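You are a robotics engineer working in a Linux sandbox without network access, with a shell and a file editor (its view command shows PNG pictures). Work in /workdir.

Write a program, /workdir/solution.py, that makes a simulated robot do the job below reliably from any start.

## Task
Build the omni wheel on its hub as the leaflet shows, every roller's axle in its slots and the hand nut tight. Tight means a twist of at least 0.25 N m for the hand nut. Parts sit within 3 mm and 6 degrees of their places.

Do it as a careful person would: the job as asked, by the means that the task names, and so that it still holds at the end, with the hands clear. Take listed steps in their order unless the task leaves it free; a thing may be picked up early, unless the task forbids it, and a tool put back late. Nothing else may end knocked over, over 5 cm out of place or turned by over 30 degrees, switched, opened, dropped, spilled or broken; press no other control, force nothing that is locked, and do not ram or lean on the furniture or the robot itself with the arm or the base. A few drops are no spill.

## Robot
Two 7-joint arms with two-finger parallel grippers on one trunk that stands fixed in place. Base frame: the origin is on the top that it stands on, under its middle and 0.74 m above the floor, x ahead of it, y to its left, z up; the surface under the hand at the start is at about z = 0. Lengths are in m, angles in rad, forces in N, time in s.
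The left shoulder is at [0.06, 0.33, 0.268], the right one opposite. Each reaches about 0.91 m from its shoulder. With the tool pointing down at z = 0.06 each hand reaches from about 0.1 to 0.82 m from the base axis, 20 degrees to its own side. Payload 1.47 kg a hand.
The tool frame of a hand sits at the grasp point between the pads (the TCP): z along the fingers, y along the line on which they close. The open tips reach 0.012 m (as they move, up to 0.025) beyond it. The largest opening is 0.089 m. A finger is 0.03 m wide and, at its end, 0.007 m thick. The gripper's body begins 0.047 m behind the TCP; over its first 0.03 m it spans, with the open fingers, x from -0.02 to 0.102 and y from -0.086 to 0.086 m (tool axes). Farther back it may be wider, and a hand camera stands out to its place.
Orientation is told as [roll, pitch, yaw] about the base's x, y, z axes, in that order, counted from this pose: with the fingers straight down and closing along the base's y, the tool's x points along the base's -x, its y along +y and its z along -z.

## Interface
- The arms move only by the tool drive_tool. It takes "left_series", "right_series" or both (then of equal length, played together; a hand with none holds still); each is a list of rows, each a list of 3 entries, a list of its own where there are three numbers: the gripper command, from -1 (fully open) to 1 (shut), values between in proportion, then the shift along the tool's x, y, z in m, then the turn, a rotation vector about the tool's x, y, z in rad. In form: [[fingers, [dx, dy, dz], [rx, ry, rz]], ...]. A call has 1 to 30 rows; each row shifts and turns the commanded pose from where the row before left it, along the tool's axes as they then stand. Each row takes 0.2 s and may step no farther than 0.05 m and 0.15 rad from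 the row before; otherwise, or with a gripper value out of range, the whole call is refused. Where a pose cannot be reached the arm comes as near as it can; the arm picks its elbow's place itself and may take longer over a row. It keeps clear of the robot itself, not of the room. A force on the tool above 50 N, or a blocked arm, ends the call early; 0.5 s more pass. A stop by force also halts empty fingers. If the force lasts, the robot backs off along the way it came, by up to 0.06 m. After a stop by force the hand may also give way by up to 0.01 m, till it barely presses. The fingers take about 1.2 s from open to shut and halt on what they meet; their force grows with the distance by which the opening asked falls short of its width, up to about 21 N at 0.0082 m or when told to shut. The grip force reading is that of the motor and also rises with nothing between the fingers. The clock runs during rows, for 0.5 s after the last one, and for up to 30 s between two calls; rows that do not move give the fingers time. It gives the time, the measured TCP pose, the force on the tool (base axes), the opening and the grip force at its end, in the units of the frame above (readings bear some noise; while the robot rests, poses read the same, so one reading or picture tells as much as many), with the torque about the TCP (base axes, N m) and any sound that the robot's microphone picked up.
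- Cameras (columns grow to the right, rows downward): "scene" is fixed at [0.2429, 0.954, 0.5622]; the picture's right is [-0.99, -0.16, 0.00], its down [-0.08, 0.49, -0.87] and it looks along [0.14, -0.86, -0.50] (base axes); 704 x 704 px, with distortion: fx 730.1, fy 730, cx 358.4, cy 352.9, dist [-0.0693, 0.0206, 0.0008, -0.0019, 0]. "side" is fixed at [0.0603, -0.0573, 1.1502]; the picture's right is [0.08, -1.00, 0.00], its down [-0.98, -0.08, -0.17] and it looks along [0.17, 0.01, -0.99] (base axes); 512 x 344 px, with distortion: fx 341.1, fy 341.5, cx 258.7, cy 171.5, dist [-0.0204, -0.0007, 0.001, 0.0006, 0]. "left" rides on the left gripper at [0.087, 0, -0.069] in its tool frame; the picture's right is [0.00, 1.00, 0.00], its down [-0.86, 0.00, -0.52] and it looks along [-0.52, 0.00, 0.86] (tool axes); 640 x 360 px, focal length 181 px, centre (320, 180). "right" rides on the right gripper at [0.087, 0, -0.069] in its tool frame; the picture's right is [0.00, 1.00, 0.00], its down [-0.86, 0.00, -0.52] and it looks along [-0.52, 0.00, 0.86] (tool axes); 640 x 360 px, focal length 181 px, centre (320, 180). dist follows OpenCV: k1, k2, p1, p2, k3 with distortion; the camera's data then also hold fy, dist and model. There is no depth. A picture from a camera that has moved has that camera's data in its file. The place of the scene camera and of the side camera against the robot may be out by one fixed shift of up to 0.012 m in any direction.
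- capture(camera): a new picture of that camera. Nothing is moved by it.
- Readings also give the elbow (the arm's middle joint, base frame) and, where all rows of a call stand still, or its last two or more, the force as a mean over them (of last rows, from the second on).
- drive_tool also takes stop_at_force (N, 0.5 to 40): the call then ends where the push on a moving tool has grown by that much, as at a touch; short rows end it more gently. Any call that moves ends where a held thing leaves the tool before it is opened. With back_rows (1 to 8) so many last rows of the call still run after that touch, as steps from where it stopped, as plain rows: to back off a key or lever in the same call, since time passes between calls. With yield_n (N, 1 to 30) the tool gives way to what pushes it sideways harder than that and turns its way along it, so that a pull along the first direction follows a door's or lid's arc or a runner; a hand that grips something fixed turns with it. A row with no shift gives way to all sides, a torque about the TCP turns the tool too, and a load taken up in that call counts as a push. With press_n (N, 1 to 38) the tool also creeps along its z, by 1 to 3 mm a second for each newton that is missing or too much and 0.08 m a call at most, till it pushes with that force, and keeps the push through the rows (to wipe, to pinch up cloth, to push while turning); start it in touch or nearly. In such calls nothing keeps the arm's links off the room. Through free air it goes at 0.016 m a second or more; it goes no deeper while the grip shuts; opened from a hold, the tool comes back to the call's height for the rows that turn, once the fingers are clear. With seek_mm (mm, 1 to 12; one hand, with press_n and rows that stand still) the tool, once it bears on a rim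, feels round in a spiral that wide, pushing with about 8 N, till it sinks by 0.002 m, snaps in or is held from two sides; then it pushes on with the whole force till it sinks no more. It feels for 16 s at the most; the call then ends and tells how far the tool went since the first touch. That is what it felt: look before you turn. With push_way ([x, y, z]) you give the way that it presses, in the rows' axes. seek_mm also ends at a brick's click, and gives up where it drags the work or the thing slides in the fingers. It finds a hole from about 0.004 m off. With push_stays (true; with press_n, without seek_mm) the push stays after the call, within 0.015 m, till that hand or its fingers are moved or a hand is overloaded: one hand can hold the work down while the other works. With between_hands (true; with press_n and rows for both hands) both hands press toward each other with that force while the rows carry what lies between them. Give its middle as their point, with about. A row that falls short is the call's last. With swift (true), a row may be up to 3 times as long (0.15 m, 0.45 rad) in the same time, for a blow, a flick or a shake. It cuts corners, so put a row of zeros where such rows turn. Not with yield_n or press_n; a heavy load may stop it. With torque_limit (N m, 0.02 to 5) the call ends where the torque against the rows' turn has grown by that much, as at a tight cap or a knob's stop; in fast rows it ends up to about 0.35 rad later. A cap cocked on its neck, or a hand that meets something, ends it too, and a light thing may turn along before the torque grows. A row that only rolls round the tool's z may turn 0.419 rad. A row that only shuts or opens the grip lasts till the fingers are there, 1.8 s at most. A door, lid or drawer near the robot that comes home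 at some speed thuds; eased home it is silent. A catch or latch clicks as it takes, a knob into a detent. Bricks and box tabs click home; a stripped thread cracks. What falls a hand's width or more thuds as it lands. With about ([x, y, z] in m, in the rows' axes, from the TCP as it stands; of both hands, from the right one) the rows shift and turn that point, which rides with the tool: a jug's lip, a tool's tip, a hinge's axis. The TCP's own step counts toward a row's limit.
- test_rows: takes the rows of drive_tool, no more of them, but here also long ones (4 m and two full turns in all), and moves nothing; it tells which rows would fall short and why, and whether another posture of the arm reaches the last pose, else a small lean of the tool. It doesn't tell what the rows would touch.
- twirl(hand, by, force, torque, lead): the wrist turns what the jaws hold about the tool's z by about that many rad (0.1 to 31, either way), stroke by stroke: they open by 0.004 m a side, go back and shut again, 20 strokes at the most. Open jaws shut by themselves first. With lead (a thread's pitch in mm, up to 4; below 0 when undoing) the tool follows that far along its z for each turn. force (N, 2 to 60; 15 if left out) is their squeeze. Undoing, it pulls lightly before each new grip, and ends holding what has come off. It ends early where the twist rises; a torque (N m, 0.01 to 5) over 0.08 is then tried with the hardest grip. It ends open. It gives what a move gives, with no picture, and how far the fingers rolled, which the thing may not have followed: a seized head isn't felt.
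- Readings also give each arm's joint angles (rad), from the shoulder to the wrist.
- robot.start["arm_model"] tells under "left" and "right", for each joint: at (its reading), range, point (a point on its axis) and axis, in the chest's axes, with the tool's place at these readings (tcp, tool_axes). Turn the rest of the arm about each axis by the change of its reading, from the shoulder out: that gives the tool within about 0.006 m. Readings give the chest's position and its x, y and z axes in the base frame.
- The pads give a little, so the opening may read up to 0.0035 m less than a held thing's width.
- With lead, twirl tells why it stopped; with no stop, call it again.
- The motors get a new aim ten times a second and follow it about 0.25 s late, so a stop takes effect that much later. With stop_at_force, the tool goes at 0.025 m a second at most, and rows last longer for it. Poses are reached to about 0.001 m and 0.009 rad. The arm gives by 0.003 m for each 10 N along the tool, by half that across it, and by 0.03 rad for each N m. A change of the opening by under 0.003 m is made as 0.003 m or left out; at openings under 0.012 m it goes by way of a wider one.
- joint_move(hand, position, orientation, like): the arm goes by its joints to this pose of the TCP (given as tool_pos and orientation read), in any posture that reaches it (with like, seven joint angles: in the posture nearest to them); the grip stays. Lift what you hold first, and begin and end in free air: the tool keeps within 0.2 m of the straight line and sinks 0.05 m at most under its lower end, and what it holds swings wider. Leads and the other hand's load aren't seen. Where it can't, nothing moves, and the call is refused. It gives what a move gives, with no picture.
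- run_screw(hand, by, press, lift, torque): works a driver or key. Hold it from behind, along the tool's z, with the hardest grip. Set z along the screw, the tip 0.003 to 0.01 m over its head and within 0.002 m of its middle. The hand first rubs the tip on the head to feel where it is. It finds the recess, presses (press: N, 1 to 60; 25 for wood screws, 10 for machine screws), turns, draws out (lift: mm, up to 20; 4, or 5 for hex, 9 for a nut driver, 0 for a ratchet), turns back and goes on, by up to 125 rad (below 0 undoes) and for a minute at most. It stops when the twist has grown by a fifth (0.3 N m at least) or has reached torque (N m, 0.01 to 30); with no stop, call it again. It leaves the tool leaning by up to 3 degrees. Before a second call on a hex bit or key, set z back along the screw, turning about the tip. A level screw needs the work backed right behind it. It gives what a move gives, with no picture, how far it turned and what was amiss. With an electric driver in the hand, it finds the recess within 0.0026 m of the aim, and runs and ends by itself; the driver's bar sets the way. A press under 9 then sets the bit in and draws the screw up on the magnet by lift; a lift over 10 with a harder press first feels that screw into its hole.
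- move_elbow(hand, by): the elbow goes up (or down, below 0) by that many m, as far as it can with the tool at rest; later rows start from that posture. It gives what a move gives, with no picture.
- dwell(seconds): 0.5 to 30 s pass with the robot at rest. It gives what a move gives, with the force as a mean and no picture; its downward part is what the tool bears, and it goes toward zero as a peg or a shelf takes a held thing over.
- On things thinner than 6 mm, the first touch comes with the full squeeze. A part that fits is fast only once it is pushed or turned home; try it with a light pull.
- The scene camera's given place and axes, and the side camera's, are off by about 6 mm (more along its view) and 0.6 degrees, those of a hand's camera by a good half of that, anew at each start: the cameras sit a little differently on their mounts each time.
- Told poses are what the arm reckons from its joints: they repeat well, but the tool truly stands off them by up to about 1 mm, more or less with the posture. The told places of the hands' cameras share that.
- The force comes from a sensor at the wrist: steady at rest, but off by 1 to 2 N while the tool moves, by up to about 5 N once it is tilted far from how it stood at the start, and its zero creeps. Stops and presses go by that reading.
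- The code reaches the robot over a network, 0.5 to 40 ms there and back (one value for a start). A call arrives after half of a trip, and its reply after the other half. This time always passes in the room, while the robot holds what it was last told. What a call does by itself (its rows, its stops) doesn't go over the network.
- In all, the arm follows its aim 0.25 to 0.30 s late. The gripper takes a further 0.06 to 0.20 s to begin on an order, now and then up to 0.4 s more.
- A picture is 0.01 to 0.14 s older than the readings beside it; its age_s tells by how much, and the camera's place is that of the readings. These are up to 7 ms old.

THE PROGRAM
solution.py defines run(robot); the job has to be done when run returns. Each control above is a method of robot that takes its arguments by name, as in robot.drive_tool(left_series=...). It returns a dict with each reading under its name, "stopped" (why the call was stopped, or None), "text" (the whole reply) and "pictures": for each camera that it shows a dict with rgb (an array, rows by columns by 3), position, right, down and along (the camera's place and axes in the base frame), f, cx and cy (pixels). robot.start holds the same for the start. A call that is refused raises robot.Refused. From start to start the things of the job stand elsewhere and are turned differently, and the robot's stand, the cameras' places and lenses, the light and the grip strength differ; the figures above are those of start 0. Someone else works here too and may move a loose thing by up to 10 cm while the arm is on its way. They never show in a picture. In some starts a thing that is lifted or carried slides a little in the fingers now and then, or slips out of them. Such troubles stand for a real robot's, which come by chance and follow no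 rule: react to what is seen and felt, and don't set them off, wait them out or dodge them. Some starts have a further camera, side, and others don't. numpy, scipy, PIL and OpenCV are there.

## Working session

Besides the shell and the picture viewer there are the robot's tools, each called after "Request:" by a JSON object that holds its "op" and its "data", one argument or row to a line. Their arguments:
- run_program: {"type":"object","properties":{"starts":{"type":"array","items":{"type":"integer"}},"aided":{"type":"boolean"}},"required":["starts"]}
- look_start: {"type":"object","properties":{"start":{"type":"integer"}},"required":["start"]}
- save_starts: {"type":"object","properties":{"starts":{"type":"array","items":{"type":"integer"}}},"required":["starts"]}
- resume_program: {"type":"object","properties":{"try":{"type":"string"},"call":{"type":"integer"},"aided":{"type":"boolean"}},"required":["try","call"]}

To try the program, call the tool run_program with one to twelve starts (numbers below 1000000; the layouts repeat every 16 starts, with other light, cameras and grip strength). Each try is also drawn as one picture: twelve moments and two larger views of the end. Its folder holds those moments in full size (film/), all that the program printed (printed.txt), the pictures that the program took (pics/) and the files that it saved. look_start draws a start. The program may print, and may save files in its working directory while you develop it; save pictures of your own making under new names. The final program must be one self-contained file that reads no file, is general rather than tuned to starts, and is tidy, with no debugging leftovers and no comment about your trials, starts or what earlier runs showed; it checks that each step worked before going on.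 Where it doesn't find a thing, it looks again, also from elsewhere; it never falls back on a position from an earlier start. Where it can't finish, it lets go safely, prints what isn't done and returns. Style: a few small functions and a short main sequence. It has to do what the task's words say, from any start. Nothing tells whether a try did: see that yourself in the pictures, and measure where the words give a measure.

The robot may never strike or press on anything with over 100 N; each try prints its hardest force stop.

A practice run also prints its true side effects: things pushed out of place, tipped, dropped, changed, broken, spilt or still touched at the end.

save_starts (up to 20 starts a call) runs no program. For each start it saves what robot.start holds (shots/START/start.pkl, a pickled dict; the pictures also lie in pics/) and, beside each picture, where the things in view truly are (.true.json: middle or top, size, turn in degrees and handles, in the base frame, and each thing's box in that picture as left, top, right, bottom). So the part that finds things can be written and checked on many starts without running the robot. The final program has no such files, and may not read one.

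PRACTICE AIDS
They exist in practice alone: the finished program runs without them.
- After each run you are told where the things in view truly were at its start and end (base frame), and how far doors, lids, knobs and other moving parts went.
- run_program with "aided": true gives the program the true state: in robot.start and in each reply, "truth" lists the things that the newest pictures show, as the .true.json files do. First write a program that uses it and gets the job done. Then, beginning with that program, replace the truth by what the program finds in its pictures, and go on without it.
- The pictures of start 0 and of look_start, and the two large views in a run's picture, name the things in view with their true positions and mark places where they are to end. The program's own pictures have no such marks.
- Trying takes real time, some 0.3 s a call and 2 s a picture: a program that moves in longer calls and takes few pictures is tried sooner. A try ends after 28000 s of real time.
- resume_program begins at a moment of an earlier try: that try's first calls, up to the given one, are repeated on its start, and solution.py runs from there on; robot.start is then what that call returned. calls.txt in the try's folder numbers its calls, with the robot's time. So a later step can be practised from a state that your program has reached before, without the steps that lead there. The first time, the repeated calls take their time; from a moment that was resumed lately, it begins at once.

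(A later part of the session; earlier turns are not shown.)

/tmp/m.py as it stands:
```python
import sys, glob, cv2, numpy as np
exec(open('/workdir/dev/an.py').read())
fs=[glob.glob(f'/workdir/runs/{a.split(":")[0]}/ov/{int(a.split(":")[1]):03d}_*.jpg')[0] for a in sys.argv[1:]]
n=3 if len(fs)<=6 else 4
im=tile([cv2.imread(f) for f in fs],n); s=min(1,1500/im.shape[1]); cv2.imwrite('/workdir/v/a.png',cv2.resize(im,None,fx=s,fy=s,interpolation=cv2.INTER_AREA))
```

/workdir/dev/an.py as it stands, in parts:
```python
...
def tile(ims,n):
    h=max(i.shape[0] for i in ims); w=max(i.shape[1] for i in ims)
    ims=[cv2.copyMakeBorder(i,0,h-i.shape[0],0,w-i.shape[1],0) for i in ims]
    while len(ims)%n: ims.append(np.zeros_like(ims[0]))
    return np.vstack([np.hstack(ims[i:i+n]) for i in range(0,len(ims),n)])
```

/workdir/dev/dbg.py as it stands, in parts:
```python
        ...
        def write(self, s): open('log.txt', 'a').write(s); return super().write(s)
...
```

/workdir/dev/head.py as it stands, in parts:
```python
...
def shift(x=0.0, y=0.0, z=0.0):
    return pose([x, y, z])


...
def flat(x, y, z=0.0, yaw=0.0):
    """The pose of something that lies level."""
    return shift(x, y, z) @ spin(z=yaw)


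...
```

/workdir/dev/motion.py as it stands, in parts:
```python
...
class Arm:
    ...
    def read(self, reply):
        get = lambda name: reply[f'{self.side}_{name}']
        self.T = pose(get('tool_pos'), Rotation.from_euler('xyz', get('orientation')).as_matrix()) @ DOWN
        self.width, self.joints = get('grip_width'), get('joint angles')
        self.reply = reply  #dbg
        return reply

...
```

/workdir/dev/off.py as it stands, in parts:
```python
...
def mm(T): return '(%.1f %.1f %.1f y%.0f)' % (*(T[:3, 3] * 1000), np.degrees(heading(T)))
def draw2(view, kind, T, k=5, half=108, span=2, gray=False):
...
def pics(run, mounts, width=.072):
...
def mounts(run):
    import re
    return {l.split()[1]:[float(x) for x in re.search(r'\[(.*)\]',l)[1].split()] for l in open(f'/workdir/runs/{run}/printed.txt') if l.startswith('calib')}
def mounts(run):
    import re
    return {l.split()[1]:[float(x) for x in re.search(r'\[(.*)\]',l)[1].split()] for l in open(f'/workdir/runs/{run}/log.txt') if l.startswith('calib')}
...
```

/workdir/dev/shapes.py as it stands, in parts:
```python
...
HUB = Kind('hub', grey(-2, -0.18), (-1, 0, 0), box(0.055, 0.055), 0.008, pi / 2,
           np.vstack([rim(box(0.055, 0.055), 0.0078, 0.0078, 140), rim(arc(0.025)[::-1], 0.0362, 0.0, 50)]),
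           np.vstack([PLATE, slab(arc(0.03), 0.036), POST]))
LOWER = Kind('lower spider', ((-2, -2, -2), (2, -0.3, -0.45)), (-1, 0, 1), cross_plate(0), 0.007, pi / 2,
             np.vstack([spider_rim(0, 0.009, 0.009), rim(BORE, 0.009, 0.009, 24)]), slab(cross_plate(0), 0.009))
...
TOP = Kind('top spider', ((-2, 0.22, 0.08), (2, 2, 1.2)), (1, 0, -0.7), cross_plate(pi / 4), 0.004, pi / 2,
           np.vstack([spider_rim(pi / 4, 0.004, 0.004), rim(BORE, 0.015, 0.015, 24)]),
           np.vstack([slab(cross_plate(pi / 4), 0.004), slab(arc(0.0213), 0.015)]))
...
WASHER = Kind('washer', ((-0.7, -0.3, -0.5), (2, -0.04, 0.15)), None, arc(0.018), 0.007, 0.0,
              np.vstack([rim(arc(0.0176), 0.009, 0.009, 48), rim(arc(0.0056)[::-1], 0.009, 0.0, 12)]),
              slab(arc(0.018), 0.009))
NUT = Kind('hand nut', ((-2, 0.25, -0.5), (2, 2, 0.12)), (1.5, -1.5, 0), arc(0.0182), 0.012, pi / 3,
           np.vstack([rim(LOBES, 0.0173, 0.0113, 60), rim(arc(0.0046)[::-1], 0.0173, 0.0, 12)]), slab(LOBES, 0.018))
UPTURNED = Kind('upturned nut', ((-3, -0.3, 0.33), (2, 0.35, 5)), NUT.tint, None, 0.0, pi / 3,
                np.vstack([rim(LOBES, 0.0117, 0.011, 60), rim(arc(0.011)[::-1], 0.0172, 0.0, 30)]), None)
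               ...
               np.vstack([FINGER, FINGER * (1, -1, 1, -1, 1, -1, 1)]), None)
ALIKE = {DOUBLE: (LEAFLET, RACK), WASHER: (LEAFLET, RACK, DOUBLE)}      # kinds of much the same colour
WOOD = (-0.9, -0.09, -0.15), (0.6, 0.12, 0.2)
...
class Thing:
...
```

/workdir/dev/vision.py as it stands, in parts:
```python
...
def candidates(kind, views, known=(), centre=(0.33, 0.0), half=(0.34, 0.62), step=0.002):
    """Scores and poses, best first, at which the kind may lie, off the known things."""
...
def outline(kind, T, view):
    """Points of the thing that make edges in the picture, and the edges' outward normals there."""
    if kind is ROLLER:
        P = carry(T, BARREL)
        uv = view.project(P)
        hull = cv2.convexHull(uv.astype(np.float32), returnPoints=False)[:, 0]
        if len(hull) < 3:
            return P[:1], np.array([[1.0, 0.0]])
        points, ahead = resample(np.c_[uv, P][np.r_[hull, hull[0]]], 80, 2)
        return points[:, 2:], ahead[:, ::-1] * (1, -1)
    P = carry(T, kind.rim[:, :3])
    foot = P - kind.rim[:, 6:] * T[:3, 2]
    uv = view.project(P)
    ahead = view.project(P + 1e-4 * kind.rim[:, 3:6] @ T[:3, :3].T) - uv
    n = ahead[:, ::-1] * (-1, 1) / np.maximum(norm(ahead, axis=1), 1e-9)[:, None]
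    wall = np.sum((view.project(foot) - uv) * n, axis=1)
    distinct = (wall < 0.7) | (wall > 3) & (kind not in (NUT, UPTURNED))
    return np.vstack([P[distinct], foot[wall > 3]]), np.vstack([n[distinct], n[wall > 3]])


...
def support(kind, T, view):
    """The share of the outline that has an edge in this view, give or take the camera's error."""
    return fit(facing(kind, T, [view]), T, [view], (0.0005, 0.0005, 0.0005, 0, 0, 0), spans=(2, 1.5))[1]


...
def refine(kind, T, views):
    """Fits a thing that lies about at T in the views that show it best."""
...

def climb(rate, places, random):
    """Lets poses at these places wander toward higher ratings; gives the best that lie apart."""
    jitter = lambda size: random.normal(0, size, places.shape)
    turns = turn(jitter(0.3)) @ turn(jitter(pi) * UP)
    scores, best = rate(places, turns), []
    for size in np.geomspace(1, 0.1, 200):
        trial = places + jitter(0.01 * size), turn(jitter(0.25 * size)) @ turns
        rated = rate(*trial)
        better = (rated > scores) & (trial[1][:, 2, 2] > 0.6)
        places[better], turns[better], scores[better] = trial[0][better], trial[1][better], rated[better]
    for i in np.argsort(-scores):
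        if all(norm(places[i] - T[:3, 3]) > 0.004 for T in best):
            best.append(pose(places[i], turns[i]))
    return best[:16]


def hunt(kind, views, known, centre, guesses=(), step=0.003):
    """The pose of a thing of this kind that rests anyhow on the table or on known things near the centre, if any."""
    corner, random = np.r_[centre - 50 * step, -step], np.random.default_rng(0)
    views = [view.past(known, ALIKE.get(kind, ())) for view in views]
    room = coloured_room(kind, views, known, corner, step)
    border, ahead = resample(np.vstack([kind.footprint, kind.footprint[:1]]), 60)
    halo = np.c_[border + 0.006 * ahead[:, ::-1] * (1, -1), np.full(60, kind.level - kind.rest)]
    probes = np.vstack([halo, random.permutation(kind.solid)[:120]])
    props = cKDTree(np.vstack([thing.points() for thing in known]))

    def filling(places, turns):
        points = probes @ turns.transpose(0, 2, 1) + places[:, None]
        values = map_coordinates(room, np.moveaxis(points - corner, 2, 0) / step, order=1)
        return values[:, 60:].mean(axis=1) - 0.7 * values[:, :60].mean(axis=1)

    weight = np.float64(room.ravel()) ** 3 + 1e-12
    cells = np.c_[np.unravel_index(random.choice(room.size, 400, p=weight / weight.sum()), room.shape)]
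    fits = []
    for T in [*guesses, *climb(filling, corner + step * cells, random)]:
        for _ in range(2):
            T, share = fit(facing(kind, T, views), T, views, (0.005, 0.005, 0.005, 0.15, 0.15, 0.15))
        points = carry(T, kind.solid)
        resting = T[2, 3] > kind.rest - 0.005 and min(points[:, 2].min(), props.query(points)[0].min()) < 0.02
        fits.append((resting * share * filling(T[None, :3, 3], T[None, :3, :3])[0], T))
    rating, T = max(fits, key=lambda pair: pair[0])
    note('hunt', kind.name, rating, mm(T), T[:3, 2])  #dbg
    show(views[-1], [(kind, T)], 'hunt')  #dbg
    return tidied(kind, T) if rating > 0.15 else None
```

Request:
{"op": "run_program", "data": {
  "starts": [16,17,18,19,20,21,22,23,25,26,29,31],
  "aided": false
}}

```text
start 16: the program ran to its end; ended at 844 s after 641 calls; force stops 0; side effects: none; picture: runs/037_start16/film.png
truly, at the start (base frame, m): lower spider middle [0.248, 0.155, 0.005], turned -129.0 degrees; double spider middle [0.493, 0.187, 0.013], turned -102.0 degrees; top spider middle [0.447, 0.426, 0.008], turned 20.0 degrees; wheel roller middle [0.368, -0.372, 0.014], turned 8.0 degrees; wheel roller middle [0.56, -0.302, 0.014], turned -79.0 degrees; wheel roller middle [0.156, -0.087, 0.014], turned -47.0 degrees; wheel roller middle [0.22, 0.012, 0.014], turned -13.0 degrees; wheel roller middle [0.267, -0.105, 0.014], turned 104.0 degrees; wheel roller middle [0.495, -0.132, 0.014], turned 104.0 degrees; wheel roller middle [0.129, -0.211, 0.014], turned -94.0 degrees; wheel roller middle [0.484, -0.056, 0.014], turned -101.0 degrees; thick washer middle [0.442, 0.036, 0.005], turned 97.0 degrees; hand nut middle [0.573, -0.225, 0.009], turned 71.0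 degrees; wheel hub middle [0.295, 0.0, 0.062], turned -90.0 degrees; wheel leaflet middle [0.687, 0.069, 0.133], turned -91.0 degrees
truly, at the end (base frame, m): lower spider middle [0.295, 0.0, 0.04], turned -179.0 degrees; double spider middle [0.295, 0.0, 0.058], turned -179.0 degrees; top spider middle [0.295, 0.0, 0.078], turned -89.0 degrees; wheel roller middle [0.263, -0.034, 0.068], turned 47.0 degrees; wheel roller middle [0.261, 0.032, 0.068], turned 137.0 degrees; wheel roller middle [0.248, -0.001, 0.042], turned -179.0 degrees; wheel roller middle [0.342, 0.001, 0.042], turned -179.0 degrees; wheel roller middle [0.294, 0.047, 0.042], turned -89.0 degrees; wheel roller middle [0.296, -0.047, 0.042], turned 92.0 degrees; wheel roller middle [0.329, -0.032, 0.068], turned 137.0 degrees; wheel roller middle [0.328, 0.035, 0.068], turned -134.0 degrees; thick washer middle [0.295, 0.0, 0.09], turned -171.0 degrees; hand nut middle [0.295, 0.0, 0.104], turned -135.0 degrees; tennis ball middle [0.27, 0.31, 0.037], turned 88.0 degrees; small green dish middle [0.27, 0.31, 0.01], turned -92.0 degrees
hand nut: left the tool DROP row 1 off 358 z 126
hand nut: left the tool DROP row 26 off 45 z 160
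The wheel is built.

start 17: the program ran to its end; ended at 1113 s after 994 calls; force stops 0; side effects: none; picture: runs/037_start17/film.png
truly, at the start (base frame, m): lower spider middle [0.137, -0.046, 0.005], turned 56.0 degrees; double spider middle [0.435, -0.002, 0.013], turned -55.0 degrees; top spider middle [0.398, 0.209, 0.008], turned -32.0 degrees; wheel roller middle [0.211, -0.264, 0.014], turned 49.0 degrees; wheel roller middle [0.19, -0.346, 0.014], turned 21.0 degrees; wheel roller middle [0.322, -0.614, 0.014], turned -32.0 degrees; wheel roller middle [0.476, -0.454, 0.014], turned -1.0 degrees; wheel roller middle [0.379, -0.258, 0.016], turned -163.0 degrees; wheel roller middle [0.532, -0.381, 0.014], turned 7.0 degrees; wheel roller middle [0.209, -0.18, 0.014], turned 168.0 degrees; wheel roller middle [0.305, -0.33, 0.018], turned -118.0 degrees; thick washer middle [0.541, -0.256, 0.005], turned -179.0 degrees; hand nut middle [0.449, -0.208, 0.009], turned 116.0 degrees; wheel leaflet middle [0.7, -0.11, 0.133], turned -91.0 degrees; wheel hub middle [0.295, -0.15, 0.062], turned -90.0 degrees; tennis ball middle [0.178, 0.149, 0.037], turned 63.0 degrees
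truly, at the end (base frame, m): lower spider middle [0.296, -0.15, 0.041], turned -90.0 degrees; double spider middle [0.295, -0.15, 0.058], turned 0.0 degrees; top spider middle [0.295, -0.15, 0.079], turned 180.0 degrees; wheel roller middle [0.329, -0.116, 0.068], turned 45.0 degrees; wheel roller middle [0.329, -0.183, 0.068], turned -45.0 degrees; wheel roller middle [0.295, -0.197, 0.042], turned -90.0 degrees; wheel roller middle [0.249, -0.15, 0.042], turned 180.0 degrees; wheel roller middle [0.262, -0.183, 0.068], turned 45.0 degrees; wheel roller middle [0.296, -0.103, 0.042], turned 90.0 degrees; wheel roller middle [0.343, -0.15, 0.042], turned 180.0 degrees; wheel roller middle [0.262, -0.116, 0.068], turned -45.0 degrees; thick washer middle [0.295, -0.15, 0.091], turned -74.0 degrees; hand nut middle [0.585, -0.247, 0.017], turned 18.0 degrees
hand nut: left the tool DROP row 1 off 164 z 126
TURN
hand nut: left the tool DROP row 5 off 87 z 160
hand nut: it was not found
hand nut: it was not found
hand nut: it is not where it was
hand nut: it is not where it was
hand nut: there is no way to take it
hand nut: it was not found
Not finished: the hand nut could not be fitted. Left to fit: hand nut

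start 18: the program ran to its end; ended at 1025 s after 915 calls; force stops 0; side effects: none; picture: runs/037_start18/film.png
truly, at the start (base frame, m): lower spider middle [0.128, 0.158, 0.005], turned 141.0 degrees; double spider middle [0.413, 0.159, 0.013], turned -99.0 degrees; top spider middle [0.439, 0.414, 0.008], turned -99.0 degrees; wheel roller middle [0.195, -0.11, 0.014], turned 55.0 degrees; wheel roller middle [0.114, -0.229, 0.014], turned 125.0 degrees; wheel roller middle [0.543, -0.255, 0.014], turned -99.0 degrees; wheel roller middle [0.4, -0.283, 0.018], turned 171.0 degrees; wheel roller middle [0.239, -0.037, 0.014], turned 120.0 degrees; wheel roller middle [0.246, -0.379, 0.014], turned -122.0 degrees; wheel roller middle [0.561, -0.052, 0.014], turned -157.0 degrees; wheel roller middle [0.352, -0.02, 0.014], turned -82.0 degrees; thick washer middle [0.42, 0.034, 0.005], turned 166.0 degrees; hand nut middle [0.551, 0.199, 0.009], turned -36.0 degrees; wheel hub middle [0.295, 0.05, 0.062], turned -90.0 degrees; tennis ball middle [0.289, 0.368, 0.037], turned 112.0 degrees; small green dish middle [0.289, 0.368, 0.01], turned -68.0 degrees
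truly, at the end (base frame, m): lower spider middle [0.295, 0.05, 0.041], turned 0.0 degrees; double spider middle [0.295, 0.05, 0.058], turned -180.0 degrees; top spider middle [0.295, 0.05, 0.079], turned 90.0 degrees; wheel roller middle [0.248, 0.05, 0.042], turned -180.0 degrees; wheel roller middle [0.262, 0.017, 0.068], turned 46.0 degrees; wheel roller middle [0.261, 0.083, 0.068], turned -45.0 degrees; wheel roller middle [0.328, 0.083, 0.068], turned -135.0 degrees; wheel roller middle [0.295, 0.003, 0.042], turned 90.0 degrees; wheel roller middle [0.328, 0.017, 0.068], turned -45.0 degrees; wheel roller middle [0.295, 0.097, 0.042], turned -90.0 degrees; wheel roller middle [0.342, 0.05, 0.042], turned 0.0 degrees; thick washer middle [0.295, 0.05, 0.091], turned -163.0 degrees; hand nut middle [0.333, 0.168, 0.017], turned 3.0 degrees; tennis ball middle [0.289, 0.368, 0.037], turned 112.0 degrees; small green dish middle [0.289, 0.368, 0.01], turned -68.0 degrees
hand nut: left the tool DROP row 8 off 92 z 160
hand nut: there is no way to take it
hand nut: there is no way to take it
hand nut: there is no way to take it
hand nut: there is no way to take it
hand nut: there is no way to take it
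hand nut: there is no way to take it
hand nut: there is no way to take it
hand nut: there is no way to take it
Not finished: the hand nut could not be fitted. Left to fit: hand nut

start 19: the program ran to its end; ended at 863 s after 633 calls; force stops 0; side effects: none; picture: runs/037_start19/film.png
truly, at the start (base frame, m): lower spider middle [0.284, 0.453, 0.005], turned -78.0 degrees; double spider middle [0.436, 0.357, 0.013], turned -7.0 degrees; top spider middle [0.481, 0.563, 0.008], turned -4.0 degrees; wheel roller middle [0.237, -0.15, 0.014], turned 64.0 degrees; wheel roller middle [0.132, 0.077, 0.014], turned 34.0 degrees; wheel roller middle [0.144, 0.212, 0.014], turned -137.0 degrees; wheel roller middle [0.541, 0.076, 0.014], turned -36.0 degrees; wheel roller middle [0.165, 0.324, 0.014], turned 6.0 degrees; wheel roller middle [0.432, 0.239, 0.014], turned 34.0 degrees; wheel roller middle [0.311, 0.151, 0.014], turned 109.0 degrees; wheel roller middle [0.545, -0.027, 0.014], turned -5.0 degrees; thick washer middle [0.523, 0.237, 0.005], turned 83.0 degrees; hand nut middle [0.216, 0.129, 0.009], turned 108.0 degrees; wheel hub middle [0.295, 0.25, 0.062], turned -90.0 degrees; tennis ball middle [0.13, 0.523, 0.037], turned 126.0 degrees; small green dish middle [0.13, 0.523, 0.01], turned -54.0 degrees
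truly, at the end (base frame, m): lower spider middle [0.295, 0.25, 0.04], turned -89.0 degrees; double spider middle [0.295, 0.25, 0.058], turned -88.0 degrees; top spider middle [0.295, 0.25, 0.078], turned 1.0 degrees; wheel roller middle [0.33, 0.218, 0.068], turned -43.0 degrees; wheel roller middle [0.294, 0.297, 0.042], turned 91.0 degrees; wheel roller middle [0.261, 0.282, 0.068], turned 136.0 degrees; wheel roller middle [0.327, 0.284, 0.068], turned 46.0 degrees; wheel roller middle [0.263, 0.216, 0.068], turned -134.0 degrees; wheel roller middle [0.342, 0.251, 0.042], turned 1.0 degrees; wheel roller middle [0.296, 0.203, 0.042], turned 91.0 degrees; wheel roller middle [0.248, 0.249, 0.042], turned 2.0 degrees; thick washer middle [0.295, 0.25, 0.09], turned 69.0 degrees; hand nut middle [0.295, 0.25, 0.104], turned -15.0 degrees; tennis ball middle [0.13, 0.523, 0.037], turned 126.0 degrees; small green dish middle [0.13, 0.523, 0.01], turned -54.0 degrees; wheel hub middle [0.295, 0.25, 0.062], turned -88.0 degrees
hand nut: left the tool DROP row 1 off 145 z 126
TURN
hand nut: left the tool DROP row 1 off 223 z 126
TURN
The wheel is built.

start 20: the program ran to its end; ended at 1035 s after 816 calls; force stops 0; side effects: none; picture: runs/037_start20/film.png
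truly, at the start (base frame, m): lower spider middle [0.182, 0.184, 0.005], turned -142.0 degrees; double spider middle [0.382, 0.226, 0.013], turned -20.0 degrees; top spider middle [0.371, 0.491, 0.008], turned -145.0 degrees; wheel roller middle [0.061, 0.094, 0.014], turned 31.0 degrees; wheel roller middle [0.357, -0.272, 0.022], turned 116.0 degrees; wheel roller middle [0.369, -0.059, 0.016], turned -3.0 degrees; wheel roller middle [0.197, -0.274, 0.014], turned 63.0 degrees; wheel roller middle [0.496, -0.294, 0.014], turned 51.0 degrees; wheel roller middle [0.321, -0.045, 0.014], turned -129.0 degrees; wheel roller middle [0.071, -0.076, 0.014], turned 73.0 degrees; wheel roller middle [0.368, 0.073, 0.014], turned -161.0 degrees; thick washer middle [0.116, 0.017, 0.005], turned 91.0 degrees; hand nut middle [0.453, 0.01, 0.009], turned 26.0 degrees; wheel hub middle [0.245, 0.05, 0.062], turned -90.0 degrees; wheel leaflet middle [0.63, 0.062, 0.133], turned -89.0 degrees; tennis ball middle [0.188, 0.378, 0.037], turned 66.0 degrees
truly, at the end (base frame, m): lower spider middle [0.245, 0.05, 0.04], turned 91.0 degrees; double spider middle [0.245, 0.05, 0.058], turned 1.0 degrees; top spider middle [0.245, 0.05, 0.078], turned 91.0 degrees; wheel roller middle [0.244, 0.097, 0.042], turned 91.0 degrees; wheel roller middle [0.277, 0.085, 0.068], turned -134.0 degrees; wheel roller middle [0.246, 0.003, 0.042], turned 91.0 degrees; wheel roller middle [0.279, 0.018, 0.068], turned -44.0 degrees; wheel roller middle [0.198, 0.049, 0.042], turned -178.0 degrees; wheel roller middle [0.211, 0.083, 0.068], turned -44.0 degrees; wheel roller middle [0.213, 0.017, 0.068], turned 47.0 degrees; wheel roller middle [0.292, 0.051, 0.042], turned -178.0 degrees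; thick washer middle [0.245, 0.05, 0.09], turned -61.0 degrees; hand nut middle [0.245, 0.05, 0.104], turned 165.0 degrees; tennis ball middle [0.188, 0.378, 0.037], turned 66.0 degrees; small green dish middle [0.188, 0.378, 0.01], turned -114.0 degrees
swing refused (181.3 184.1 190.0 y-51) [ 0.53  1.34  0.19  5.37 -0.    0.    0.  ]
lower spider: right hand out of reach, approached as far as the arm can
lower spider: it is not where it was
hand nut: left the tool DROP row 3 off 175 z 160
hand nut: the fingers met something
TURN
hand nut: left the tool DROP row 5 off 102 z 160
The wheel is built.

start 21: the program ran to its end; ended at 940 s after 707 calls; force stops 0; side effects: none; picture: runs/037_start21/film.png
truly, at the start (base frame, m): lower spider middle [0.213, 0.176, 0.005], turned 145.0 degrees; double spider middle [0.445, 0.164, 0.013], turned -175.0 degrees; top spider middle [0.433, 0.332, 0.008], turned 144.0 degrees; wheel roller middle [0.396, 0.051, 0.014], turned 173.0 degrees; wheel roller middle [0.461, -0.177, 0.015], turned -90.0 degrees; wheel roller middle [0.28, -0.377, 0.014], turned -166.0 degrees; wheel roller middle [0.177, -0.268, 0.014], turned -172.0 degrees; wheel roller middle [0.466, 0.048, 0.014], turned -139.0 degrees; wheel roller middle [0.464, -0.365, 0.014], turned -60.0 degrees; wheel roller middle [0.198, -0.06, 0.014], turned -136.0 degrees; wheel roller middle [0.363, -0.183, 0.018], turned 174.0 degrees; thick washer middle [0.502, -0.258, 0.005], turned 121.0 degrees; hand nut middle [0.505, -0.065, 0.009], turned -23.0 degrees; wheel hub middle [0.295, 0.05, 0.062], turned -90.0 degrees; wheel leaflet middle [0.678, 0.065, 0.133], turned -91.0 degrees; tennis ball middle [0.255, 0.336, 0.037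], turned 93.0 degrees
truly, at the end (base frame, m): lower spider middle [0.295, 0.05, 0.04], turned 1.0 degrees; double spider middle [0.295, 0.05, 0.058], turned -179.0 degrees; top spider middle [0.295, 0.05, 0.078], turned 91.0 degrees; wheel roller middle [0.342, 0.051, 0.042], turned -179.0 degrees; wheel roller middle [0.263, 0.016, 0.068], turned 46.0 degrees; wheel roller middle [0.262, 0.083, 0.068], turned -44.0 degrees; wheel roller middle [0.329, 0.017, 0.068], turned 136.0 degrees; wheel roller middle [0.249, 0.049, 0.042], turned 1.0 degrees; wheel roller middle [0.296, 0.003, 0.042], turned -89.0 degrees; wheel roller middle [0.295, 0.097, 0.042], turned -89.0 degrees; wheel roller middle [0.328, 0.084, 0.068], turned -134.0 degrees; thick washer middle [0.295, 0.05, 0.09], turned -144.0 degrees; hand nut middle [0.295, 0.05, 0.104], turned -78.0 degrees; tennis ball middle [0.255, 0.336, 0.037], turned 93.0 degrees; small green dish middle [0.255, 0.336, 0.01], turned -87.0 degrees
roller: it is not where it was
hand nut: left the tool DROP row 21 off 62 z 160
TURN
hand nut: left the tool DROP row 3 off 120 z 160
The wheel is built.

start 22: the program ran to its end; ended at 856 s after 652 calls; force stops 0; side effects: none; picture: runs/037_start22/film.png
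truly, at the start (base frame, m): lower spider middle [0.059, 0.147, 0.005], turned 43.0 degrees; double spider middle [0.411, 0.276, 0.013], turned -165.0 degrees; top spider middle [0.372, 0.508, 0.008], turned 164.0 degrees; wheel roller middle [0.175, -0.034, 0.014], turned -6.0 degrees; wheel roller middle [0.467, 0.133, 0.014], turned -153.0 degrees; wheel roller middle [0.303, -0.134, 0.018], turned 77.0 degrees; wheel roller middle [0.263, -0.267, 0.015], turned -32.0 degrees; wheel roller middle [0.447, -0.121, 0.014], turned 71.0 degrees; wheel roller middle [0.357, 0.039, 0.014], turned 137.0 degrees; wheel roller middle [0.487, -0.014, 0.014], turned -37.0 degrees; wheel roller middle [0.152, 0.031, 0.014], turned -96.0 degrees; thick washer middle [0.357, 0.162, 0.005], turned -7.0 degrees; hand nut middle [0.254, 0.019, 0.009], turned -61.0 degrees; wheel leaflet middle [0.648, 0.142, 0.133], turned -86.0 degrees; wheel hub middle [0.245, 0.1, 0.062], turned -90.0 degrees
truly, at the end (base frame, m): lower spider middle [0.245, 0.1, 0.04], turned -89.0 degrees; double spider middle [0.245, 0.1, 0.058], turned -179.0 degrees; top spider middle [0.245, 0.1, 0.078], turned 0.0 degrees; wheel roller middle [0.244, 0.147, 0.042], turned 91.0 degrees; wheel roller middle [0.291, 0.1, 0.042], turned -179.0 degrees; wheel roller middle [0.279, 0.068, 0.068], turned -45.0 degrees; wheel roller middle [0.212, 0.067, 0.068], turned -134.0 degrees; wheel roller middle [0.245, 0.053, 0.042], turned 90.0 degrees; wheel roller middle [0.277, 0.134, 0.068], turned -134.0 degrees; wheel roller middle [0.198, 0.099, 0.042], turned -179.0 degrees; wheel roller middle [0.211, 0.133, 0.068], turned -44.0 degrees; thick washer middle [0.245, 0.1, 0.09], turned 49.0 degrees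; hand nut middle [0.245, 0.1, 0.104], turned -135.0 degrees; tennis ball middle [0.128, 0.444, 0.037], turned 82.0 degrees; small green dish middle [0.128, 0.444, 0.01], turned -98.0 degrees
swing refused (280.0 -580.0 280.0 y31) [ 0.33 -0.85  0.28  1.75  0.   -0.    0.  ]
hand nut: left the tool DROP row 2 off 147 z 160
hand nut: left the tool DROP row 12 off 111 z 160
The wheel is built.

start 23: the program ran to its end; ended at 966 s after 803 calls; force stops 0; side effects: none; picture: runs/037_start23/film.png
truly, at the start (base frame, m): lower spider middle [0.222, 0.222, 0.005], turned 69.0 degrees; double spider middle [0.383, 0.219, 0.013], turned -84.0 degrees; top spider middle [0.523, 0.445, 0.008], turned 70.0 degrees; wheel roller middle [0.405, -0.306, 0.017], turned -166.0 degrees; wheel roller middle [0.151, 0.002, 0.014], turned -45.0 degrees; wheel roller middle [0.179, -0.244, 0.014], turned 129.0 degrees; wheel roller middle [0.537, -0.118, 0.014], turned -94.0 degrees; wheel roller middle [0.426, 0.052, 0.014], turned -25.0 degrees; wheel roller middle [0.145, -0.154, 0.014], turned 172.0 degrees; wheel roller middle [0.562, -0.302, 0.014], turned 48.0 degrees; wheel roller middle [0.418, -0.371, 0.014], turned -76.0 degrees; thick washer middle [0.559, -0.219, 0.005], turned 6.0 degrees; hand nut middle [0.499, 0.027, 0.009], turned 86.0 degrees; wheel hub middle [0.295, 0.05, 0.062], turned -90.0 degrees; wheel leaflet middle [0.69, 0.088, 0.133], turned -91.0 degrees
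truly, at the end (base frame, m): lower spider middle [0.295, 0.05, 0.04], turned -89.0 degrees; double spider middle [0.295, 0.05, 0.058], turned -89.0 degrees; top spider middle [0.295, 0.05, 0.078], turned 1.0 degrees; wheel roller middle [0.327, 0.084, 0.068], turned -134.0 degrees; wheel roller middle [0.294, 0.097, 0.042], turned 92.0 degrees; wheel roller middle [0.263, 0.017, 0.068], turned -134.0 degrees; wheel roller middle [0.342, 0.051, 0.042], turned -179.0 degrees; wheel roller middle [0.248, 0.049, 0.042], turned -178.0 degrees; wheel roller middle [0.33, 0.018, 0.068], turned 136.0 degrees; wheel roller middle [0.296, 0.004, 0.042], turned -89.0 degrees; wheel roller middle [0.261, 0.083, 0.068], turned 136.0 degrees; thick washer middle [0.295, 0.05, 0.09], turned 105.0 degrees; hand nut middle [0.295, 0.05, 0.104], turned -78.0 degrees; tennis ball middle [0.231, 0.388, 0.037], turned 97.0 degrees; small green dish middle [0.231, 0.388, 0.01], turned -83.0 degrees
roller: stopped in row 6 (right hand): the held thing left the tool; the commanded pose is now the measured one
double spider: stopped in row 1 (left hand): the held thing left the tool; the commanded pose is now the measured one
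hand nut: left the tool DROP row 9 off 149 z 160
hand nut: left the tool DROP row 1 off 154 z 126
The wheel is built.

start 25: the program ran to its end; ended at 839 s after 610 calls; force stops 0; side effects: none; picture: runs/037_start25/film.png
truly, at the start (base frame, m): lower spider middle [0.24, 0.16, 0.005], turned 3.0 degrees; double spider middle [0.417, 0.243, 0.013], turned -59.0 degrees; top spider middle [0.416, 0.475, 0.008], turned -160.0 degrees; wheel roller middle [0.142, -0.253, 0.014], turned -147.0 degrees; wheel roller middle [0.479, 0.107, 0.014], turned 98.0 degrees; wheel roller middle [0.555, -0.241, 0.014], turned 102.0 degrees; wheel roller middle [0.545, -0.151, 0.014], turned -132.0 degrees; wheel roller middle [0.433, 0.022, 0.014], turned 55.0 degrees; wheel roller middle [0.143, -0.052, 0.014], turned -41.0 degrees; wheel roller middle [0.254, -0.048, 0.014], turned -135.0 degrees; wheel roller middle [0.544, 0.034, 0.014], turned 92.0 degrees; thick washer middle [0.19, 0.046, 0.005], turned 132.0 degrees; hand nut middle [0.306, -0.38, 0.009], turned -47.0 degrees; wheel hub middle [0.295, 0.05, 0.062], turned -90.0 degrees; wheel leaflet middle [0.698, 0.023, 0.133], turned -89.0 degrees
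truly, at the end (base frame, m): lower spider middle [0.295, 0.05, 0.04], turned 1.0 degrees; double spider middle [0.295, 0.05, 0.058], turned -89.0 degrees; top spider middle [0.295, 0.05, 0.078], turned 91.0 degrees; wheel roller middle [0.261, 0.082, 0.068], turned -44.0 degrees; wheel roller middle [0.247, 0.048, 0.042], turned 1.0 degrees; wheel roller middle [0.328, 0.017, 0.068], turned 137.0 degrees; wheel roller middle [0.327, 0.084, 0.068], turned -134.0 degrees; wheel roller middle [0.295, 0.002, 0.042], turned -89.0 degrees; wheel roller middle [0.262, 0.016, 0.068], turned -134.0 degrees; wheel roller middle [0.341, 0.05, 0.042], turned -179.0 degrees; wheel roller middle [0.293, 0.096, 0.042], turned 91.0 degrees; thick washer middle [0.295, 0.05, 0.09], turned -77.0 degrees; hand nut middle [0.295, 0.05, 0.104], turned -20.0 degrees; tennis ball middle [0.253, 0.349, 0.037], turned 60.0 degrees; small green dish middle [0.253, 0.349, 0.01], turned -120.0 degrees
hand nut: left the tool DROP row 8 off 298 z 160
TURN
hand nut: left the tool DROP row 4 off 67 z 160
The wheel is built.

start 26: the program ran to its end; ended at 923 s after 681 calls; force stops 0; side effects: none; picture: runs/037_start26/film.png
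truly, at the start (base frame, m): lower spider middle [0.192, 0.171, 0.005], turned -100.0 degrees; double spider middle [0.443, 0.123, 0.013], turned -103.0 degrees; top spider middle [0.412, 0.411, 0.008], turned 161.0 degrees; wheel roller middle [0.231, -0.056, 0.014], turned 99.0 degrees; wheel roller middle [0.17, 0.012, 0.014], turned -58.0 degrees; wheel roller middle [0.408, -0.4, 0.014], turned -82.0 degrees; wheel roller middle [0.314, -0.353, 0.014], turned -150.0 degrees; wheel roller middle [0.218, -0.128, 0.014], turned 77.0 degrees; wheel roller middle [0.444, 0.0, 0.014], turned -92.0 degrees; wheel roller middle [0.544, -0.181, 0.014], turned 153.0 degrees; wheel roller middle [0.145, -0.193, 0.014], turned 29.0 degrees; thick washer middle [0.314, 0.131, 0.005], turned -84.0 degrees; hand nut middle [0.52, -0.017, 0.009], turned 36.0 degrees; wheel hub middle [0.295, 0.05, 0.062], turned -90.0 degrees; wheel leaflet middle [0.696, 0.049, 0.133], turned -89.0 degrees
truly, at the end (base frame, m): lower spider middle [0.295, 0.05, 0.04], turned 91.0 degrees; double spider middle [0.295, 0.05, 0.058], turned -89.0 degrees; top spider middle [0.295, 0.05, 0.078], turned 91.0 degrees; wheel roller middle [0.342, 0.051, 0.042], turned -179.0 degrees; wheel roller middle [0.248, 0.05, 0.042], turned -179.0 degrees; wheel roller middle [0.261, 0.083, 0.068], turned 136.0 degrees; wheel roller middle [0.328, 0.017, 0.068], turned 136.0 degrees; wheel roller middle [0.296, 0.003, 0.042], turned -89.0 degrees; wheel roller middle [0.294, 0.097, 0.042], turned 91.0 degrees; wheel roller middle [0.328, 0.084, 0.068], turned -134.0 degrees; wheel roller middle [0.262, 0.016, 0.068], turned 46.0 degrees; thick washer middle [0.294, 0.05, 0.09], turned -173.0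 degrees; hand nut middle [0.295, 0.05, 0.104], turned -76.0 degrees; tennis ball middle [0.225, 0.404, 0.037], turned 58.0 degrees; small green dish middle [0.225, 0.404, 0.01], turned -122.0 degrees
roller: left hand out of reach, approached as far as the arm can
hand nut: left the tool DROP row 7 off 65 z 160
TURN
hand nut: left the tool DROP row 3 off 110 z 160
TURN
The wheel is built.

start 29: the program ran to its end; ended at 904 s after 664 calls; force stops 0; side effects: none; picture: runs/037_start29/film.png
truly, at the start (base frame, m): lower spider middle [0.151, 0.147, 0.005], turned 24.0 degrees; double spider middle [0.485, 0.089, 0.013], turned -148.0 degrees; top spider middle [0.409, 0.285, 0.008], turned 88.0 degrees; wheel roller middle [0.337, 0.074, 0.014], turned -4.0 degrees; wheel roller middle [0.509, -0.303, 0.014], turned 82.0 degrees; wheel roller middle [0.425, -0.06, 0.014], turned -32.0 degrees; wheel roller middle [0.165, -0.154, 0.014], turned -30.0 degrees; wheel roller middle [0.269, -0.287, 0.015], turned -80.0 degrees; wheel roller middle [0.233, -0.15, 0.014], turned 171.0 degrees; wheel roller middle [0.3, -0.512, 0.014], turned 122.0 degrees; wheel roller middle [0.346, -0.285, 0.018], turned 104.0 degrees; thick washer middle [0.206, -0.029, 0.005], turned 80.0 degrees; hand nut middle [0.286, 0.16, 0.009], turned -7.0 degrees; wheel hub middle [0.295, -0.05, 0.062], turned -90.0 degrees; wheel leaflet middle [0.695, -0.022, 0.133], turned -87.0 degrees; tennis ball middle [0.215, 0.289, 0.037], turned 97.0 degrees
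truly, at the end (base frame, m): lower spider middle [0.295, -0.05, 0.04], turned -91.0 degrees; double spider middle [0.295, -0.05, 0.058], turned -91.0 degrees; top spider middle [0.295, -0.05, 0.078], turned -1.0 degrees; wheel roller middle [0.248, -0.05, 0.042], turned 179.0 degrees; wheel roller middle [0.327, -0.084, 0.068], turned 45.0 degrees; wheel roller middle [0.295, -0.003, 0.042], turned 89.0 degrees; wheel roller middle [0.329, -0.018, 0.068], turned 44.0 degrees; wheel roller middle [0.261, -0.083, 0.068], turned -136.0 degrees; wheel roller middle [0.342, -0.051, 0.042], turned 179.0 degrees; wheel roller middle [0.294, -0.097, 0.042], turned 89.0 degrees; wheel roller middle [0.262, -0.016, 0.068], turned -46.0 degrees; thick washer middle [0.295, -0.05, 0.09], turned -133.0 degrees; hand nut middle [0.295, -0.05, 0.104], turned -130.0 degrees; tennis ball middle [0.215, 0.289, 0.037], turned 97.0 degrees; small green dish middle [0.215, 0.289, 0.01], turned -83.0 degrees
swing refused (186.3 -168.8 190.0 y-30) [ 0.51 -1.32  0.19  3.94  0.09  0.12 -0.  ]
roller: left hand out of reach, approached as far as the arm can
hand nut: left the tool DROP row 2 off 210 z 160
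hand nut: left the tool DROP row 2 off 211 z 160
The wheel is built.

start 31: the program ran to its end; ended at 847 s after 627 calls; force stops 0; side effects: none; picture: runs/037_start31/film.png
truly, at the start (base frame, m): lower spider middle [0.153, 0.196, 0.005], turned -142.0 degrees; double spider middle [0.428, 0.239, 0.013], turned 159.0 degrees; top spider middle [0.405, 0.42, 0.008], turned 148.0 degrees; wheel roller middle [0.567, -0.236, 0.014], turned 130.0 degrees; wheel roller middle [0.368, -0.023, 0.014], turned 19.0 degrees; wheel roller middle [0.12, -0.091, 0.014], turned -140.0 degrees; wheel roller middle [0.179, -0.007, 0.014], turned 84.0 degrees; wheel roller middle [0.448, -0.049, 0.014], turned 15.0 degrees; wheel roller middle [0.202, -0.222, 0.014], turned 156.0 degrees; wheel roller middle [0.295, -0.377, 0.014], turned -48.0 degrees; wheel roller middle [0.314, -0.125, 0.018], turned -72.0 degrees; thick washer middle [0.554, 0.096, 0.005], turned 120.0 degrees; hand nut middle [0.384, 0.081, 0.009], turned -114.0 degrees; wheel hub middle [0.295, 0.05, 0.062], turned -90.0 degrees; wheel leaflet middle [0.703, 0.068, 0.133], turned -91.0 degrees; tennis ball middle [0.196, 0.411, 0.037], turned 72.0 degrees
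truly, at the end (base frame, m): lower spider middle [0.295, 0.05, 0.04], turned -178.0 degrees; double spider middle [0.295, 0.05, 0.058], turned 91.0 degrees; top spider middle [0.295, 0.05, 0.078], turned 91.0 degrees; wheel roller middle [0.342, 0.051, 0.042], turned -178.0 degrees; wheel roller middle [0.248, 0.049, 0.042], turned -178.0 degrees; wheel roller middle [0.328, 0.084, 0.068], turned -134.0 degrees; wheel roller middle [0.329, 0.018, 0.068], turned 136.0 degrees; wheel roller middle [0.294, 0.097, 0.042], turned 92.0 degrees; wheel roller middle [0.263, 0.016, 0.068], turned 46.0 degrees; wheel roller middle [0.296, 0.003, 0.042], turned -88.0 degrees; wheel roller middle [0.261, 0.083, 0.068], turned -44.0 degrees; thick washer middle [0.295, 0.05, 0.09], turned -92.0 degrees; hand nut middle [0.295, 0.05, 0.104], turned -137.0 degrees; tennis ball middle [0.196, 0.411, 0.037], turned 72.0 degrees; small green dish middle [0.196, 0.411, 0.01], turned -108.0 degrees
hand nut: left the tool DROP row 6 off 70 z 160
TURN
hand nut: left the tool DROP row 5 off 77 z 160
The wheel is built.
```

```bash
cd /workdir; rm -rf dev_bak8; cp -r dev dev_bak8; for s in 17 18; do echo == $s; awk '/DROP/{n++} n>='$((s==17?2:1)) runs/037_start$s/log.txt | grep -v '^test' | sed 's/  */ /g' | cut -c1-150 | head -9; ls runs/037_start$s/ov/*.jpg | tail -n +59 | xargs -n1 basename | tr '\n' ' ' | cut -c1-400; done
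```

```text
== 17
hand nut: left the tool DROP row 5 off 87 z 160
find hand nut [(0.23, '(587.1 -253.3 0.0 y10)')]
hunt hand nut 0.0365 (296.2 -160.5 67.6 y-175) [-0.08 -0.43 0.9 ]
hunt hand nut 0.0 (501.3 -352.7 120.5 y32) [-0.71 0.66 0.27]
hunt hand nut 0.0 (158.2 9.9 110.5 y31) [0.29 0.34 0.89]
hand nut: it was not found
find hand nut [(0.24, '(585.2 -252.4 4.8 y9)')]
hunt hand nut 0.0129 (293.8 -197.4 62.0 y5) [-0.58 0.41 0.71]
hunt hand nut 0.0 (499.4 -346.0 110.0 y-93) [-0.38 0.52 0.76]
059_offer.jpg 060_again.jpg 061_again.jpg 062_hunt.jpg 063_hunt.jpg 064_hunt.jpg 065_hunt.jpg 066_hunt.jpg 067_hunt.jpg 068_lost.jpg 069_again.jpg 070_lost.jpg 071_hunt.jpg 072_hunt.jpg 073_hunt.jpg 074_hunt.jpg 075_hunt.jpg 
== 18
hand nut: left the tool DROP row 8 off 92 z 160
find hand nut [(0.24, '(323.8 173.0 7.0 y35)')]
hunt hand nut 0.171 (332.2 164.0 7.9 y-169) [0.11 0.63 0.77]
PLAN hand nut right 9.1 (332.2 164.0 7.9 y-169) [-0.01 0.01 -0.03 0.24 0.41 -1.03] 0.035 0.049 spot (420.0 40.0 0.0 y120) [ 0.58 1.08 0.04 2.87 -0.25 
again (332.7 153.9 4.3 y-177) [ 0.29 5.69 -9.15 825.92 -3.57 -302.7 ] 0.7714
hand nut: there is no way to take it
find hand nut [(0.12, '(327.8 171.0 0.0 y34)')]
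hunt hand nut 0.1601 (332.7 159.3 16.2 y-10) [-0.04 0.99 0.1 ]
hand nut: there is no way to take it
059_hunt.jpg 060_hunt.jpg 061_hunt.jpg 062_hunt.jpg 063_hunt.jpg 
```

```bash
cd /workdir && python /tmp/m.py 037_start17:68 037_start17:69 037_start17:70 037_start18:57 037_start18:58 037_start18:59
```

```text
(no output)
```

View /workdir/v/a.png

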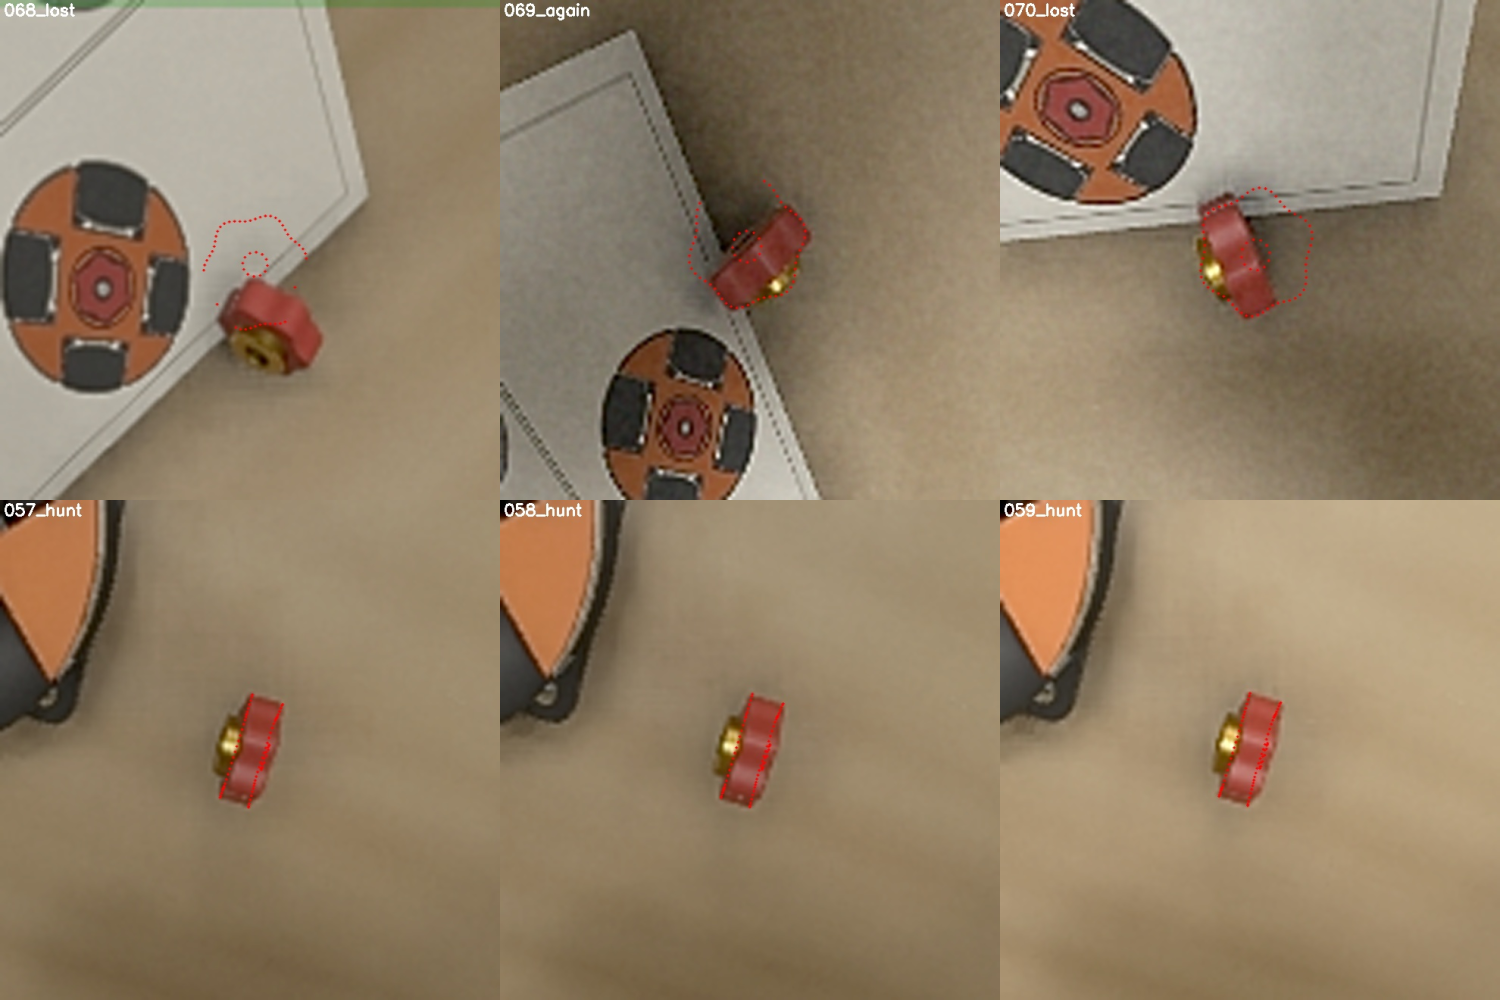

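```bash
cd /workdir && python - <<'E'
def sub(f,a,b):
    s=open(f).read(); assert s.count(a)==1,(f,a,s.count(a)); open(f,'w').write(s.replace(a,b))
sub('dev/vision.py',"""    n = ahead[:, ::-1] * (-1, 1) / np.maximum(norm(ahead, axis=1), 1e-9)[:, None]
""","""    n = ahead[:, ::-1] * (-1, 1) / np.maximum(norm(ahead, axis=1), 1e-9)[:, None]
    if kind in ROUND and (view.T[:3, 3] - P[0]) @ T[:3, 2] < 0:
        n = -n
""")
sub('dev/shapes.py',"ALIKE = {","ROUND = NUT, UPTURNED, WASHER                                           # kinds that can stand on their rims\nALIKE = {")
sub('dev/vision.py',"def climb(rate, places, random):","def climb(rate, places, steepest, random):")
sub('dev/vision.py',"(trial[1][:, 2, 2] > 0.6)","(trial[1][:, 2, 2] > np.cos(steepest))")
sub('dev/vision.py',"*climb(filling, corner + step * cells, random)]","*climb(filling, corner + step * cells, 1.7 if kind in ROUND else 0.93, random)]")
E
cat > /tmp/f3.py <<'E'
exec(open('/workdir/dev/off.py').read())
def note(*a): print(*a)
def show(*a): pass
run='037_start18'; V=pics(run,mounts(run),.0888)
ks=sorted(V); hub=flat(.295,.05)
known=[Thing(HUB,hub),Thing(TOP,hub@shift(z=.0712)),Thing(LOWER,hub@shift(z=.0362))]
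c=[k for k in ks if abs(V[k].tool[2,3]-.2)<.002][-12:]
sv=[k for k in ks if abs(V[k].tool[2,3]-.24)<.002][-24:]
ims=[]
for i in range(0,12,4):
    vs=[V[k] for k in c[i:i+4]]; print(c[i:i+4],[mm(v.tool) for v in vs][:1])
    T=hunt(NUT,vs,known,np.array([.333,.16]))
    if T is not None and not ims:
        ims=[draw2(v,NUT,T,4,40) for v in vs]
        for v in vs: T2,s=refine(NUT,T,[v]); print('  ',mm(T2),T2[:3,2],round(s,2),round(support(NUT,T2,v),2))
for i in range(0,24,8): print([(round(float(s),2),mm(T)) for s,T in candidates(NUT,[V[k] for k in sv[i:i+8]],known)[:3]])
cv2.imwrite('/workdir/v/a.png',tile(ims,4))
E
python /tmp/f3.py
```

```text
[840, 844, 848, 852] ['(313.0 153.2 200.3 y17)']
hunt hand nut 0.18903623470874772 (332.6 159.3 18.3 y-177) [-0.05  1.    0.04]
   (332.1 159.5 18.3 y-178) [-0.04  1.    0.04] 0.88 0.89
   (333.0 159.2 18.3 y-177) [-0.06  1.    0.04] 0.86 0.86
   (332.9 159.0 18.3 y-177) [-0.06  1.    0.04] 0.7 0.7
   (331.6 159.5 18.3 y-176) [-0.06  1.    0.04] 0.83 0.82
[898, 903, 907, 911] ['(312.8 153.2 200.7 y17)']
hunt hand nut 0.18976597838462203 (332.5 159.2 18.1 y-177) [-0.05  1.    0.04]
[957, 961, 965, 969] ['(312.4 153.3 200.1 y17)']
hunt hand nut 0.19605389361073025 (332.6 159.2 18.7 y-177) [-0.05  1.    0.04]
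[(0.45, '(332.0 176.0 0.0 y0)')]
[(0.42, '(332.0 176.0 0.0 y0)')]
[(0.38, '(332.0 176.0 0.0 y0)')]
```

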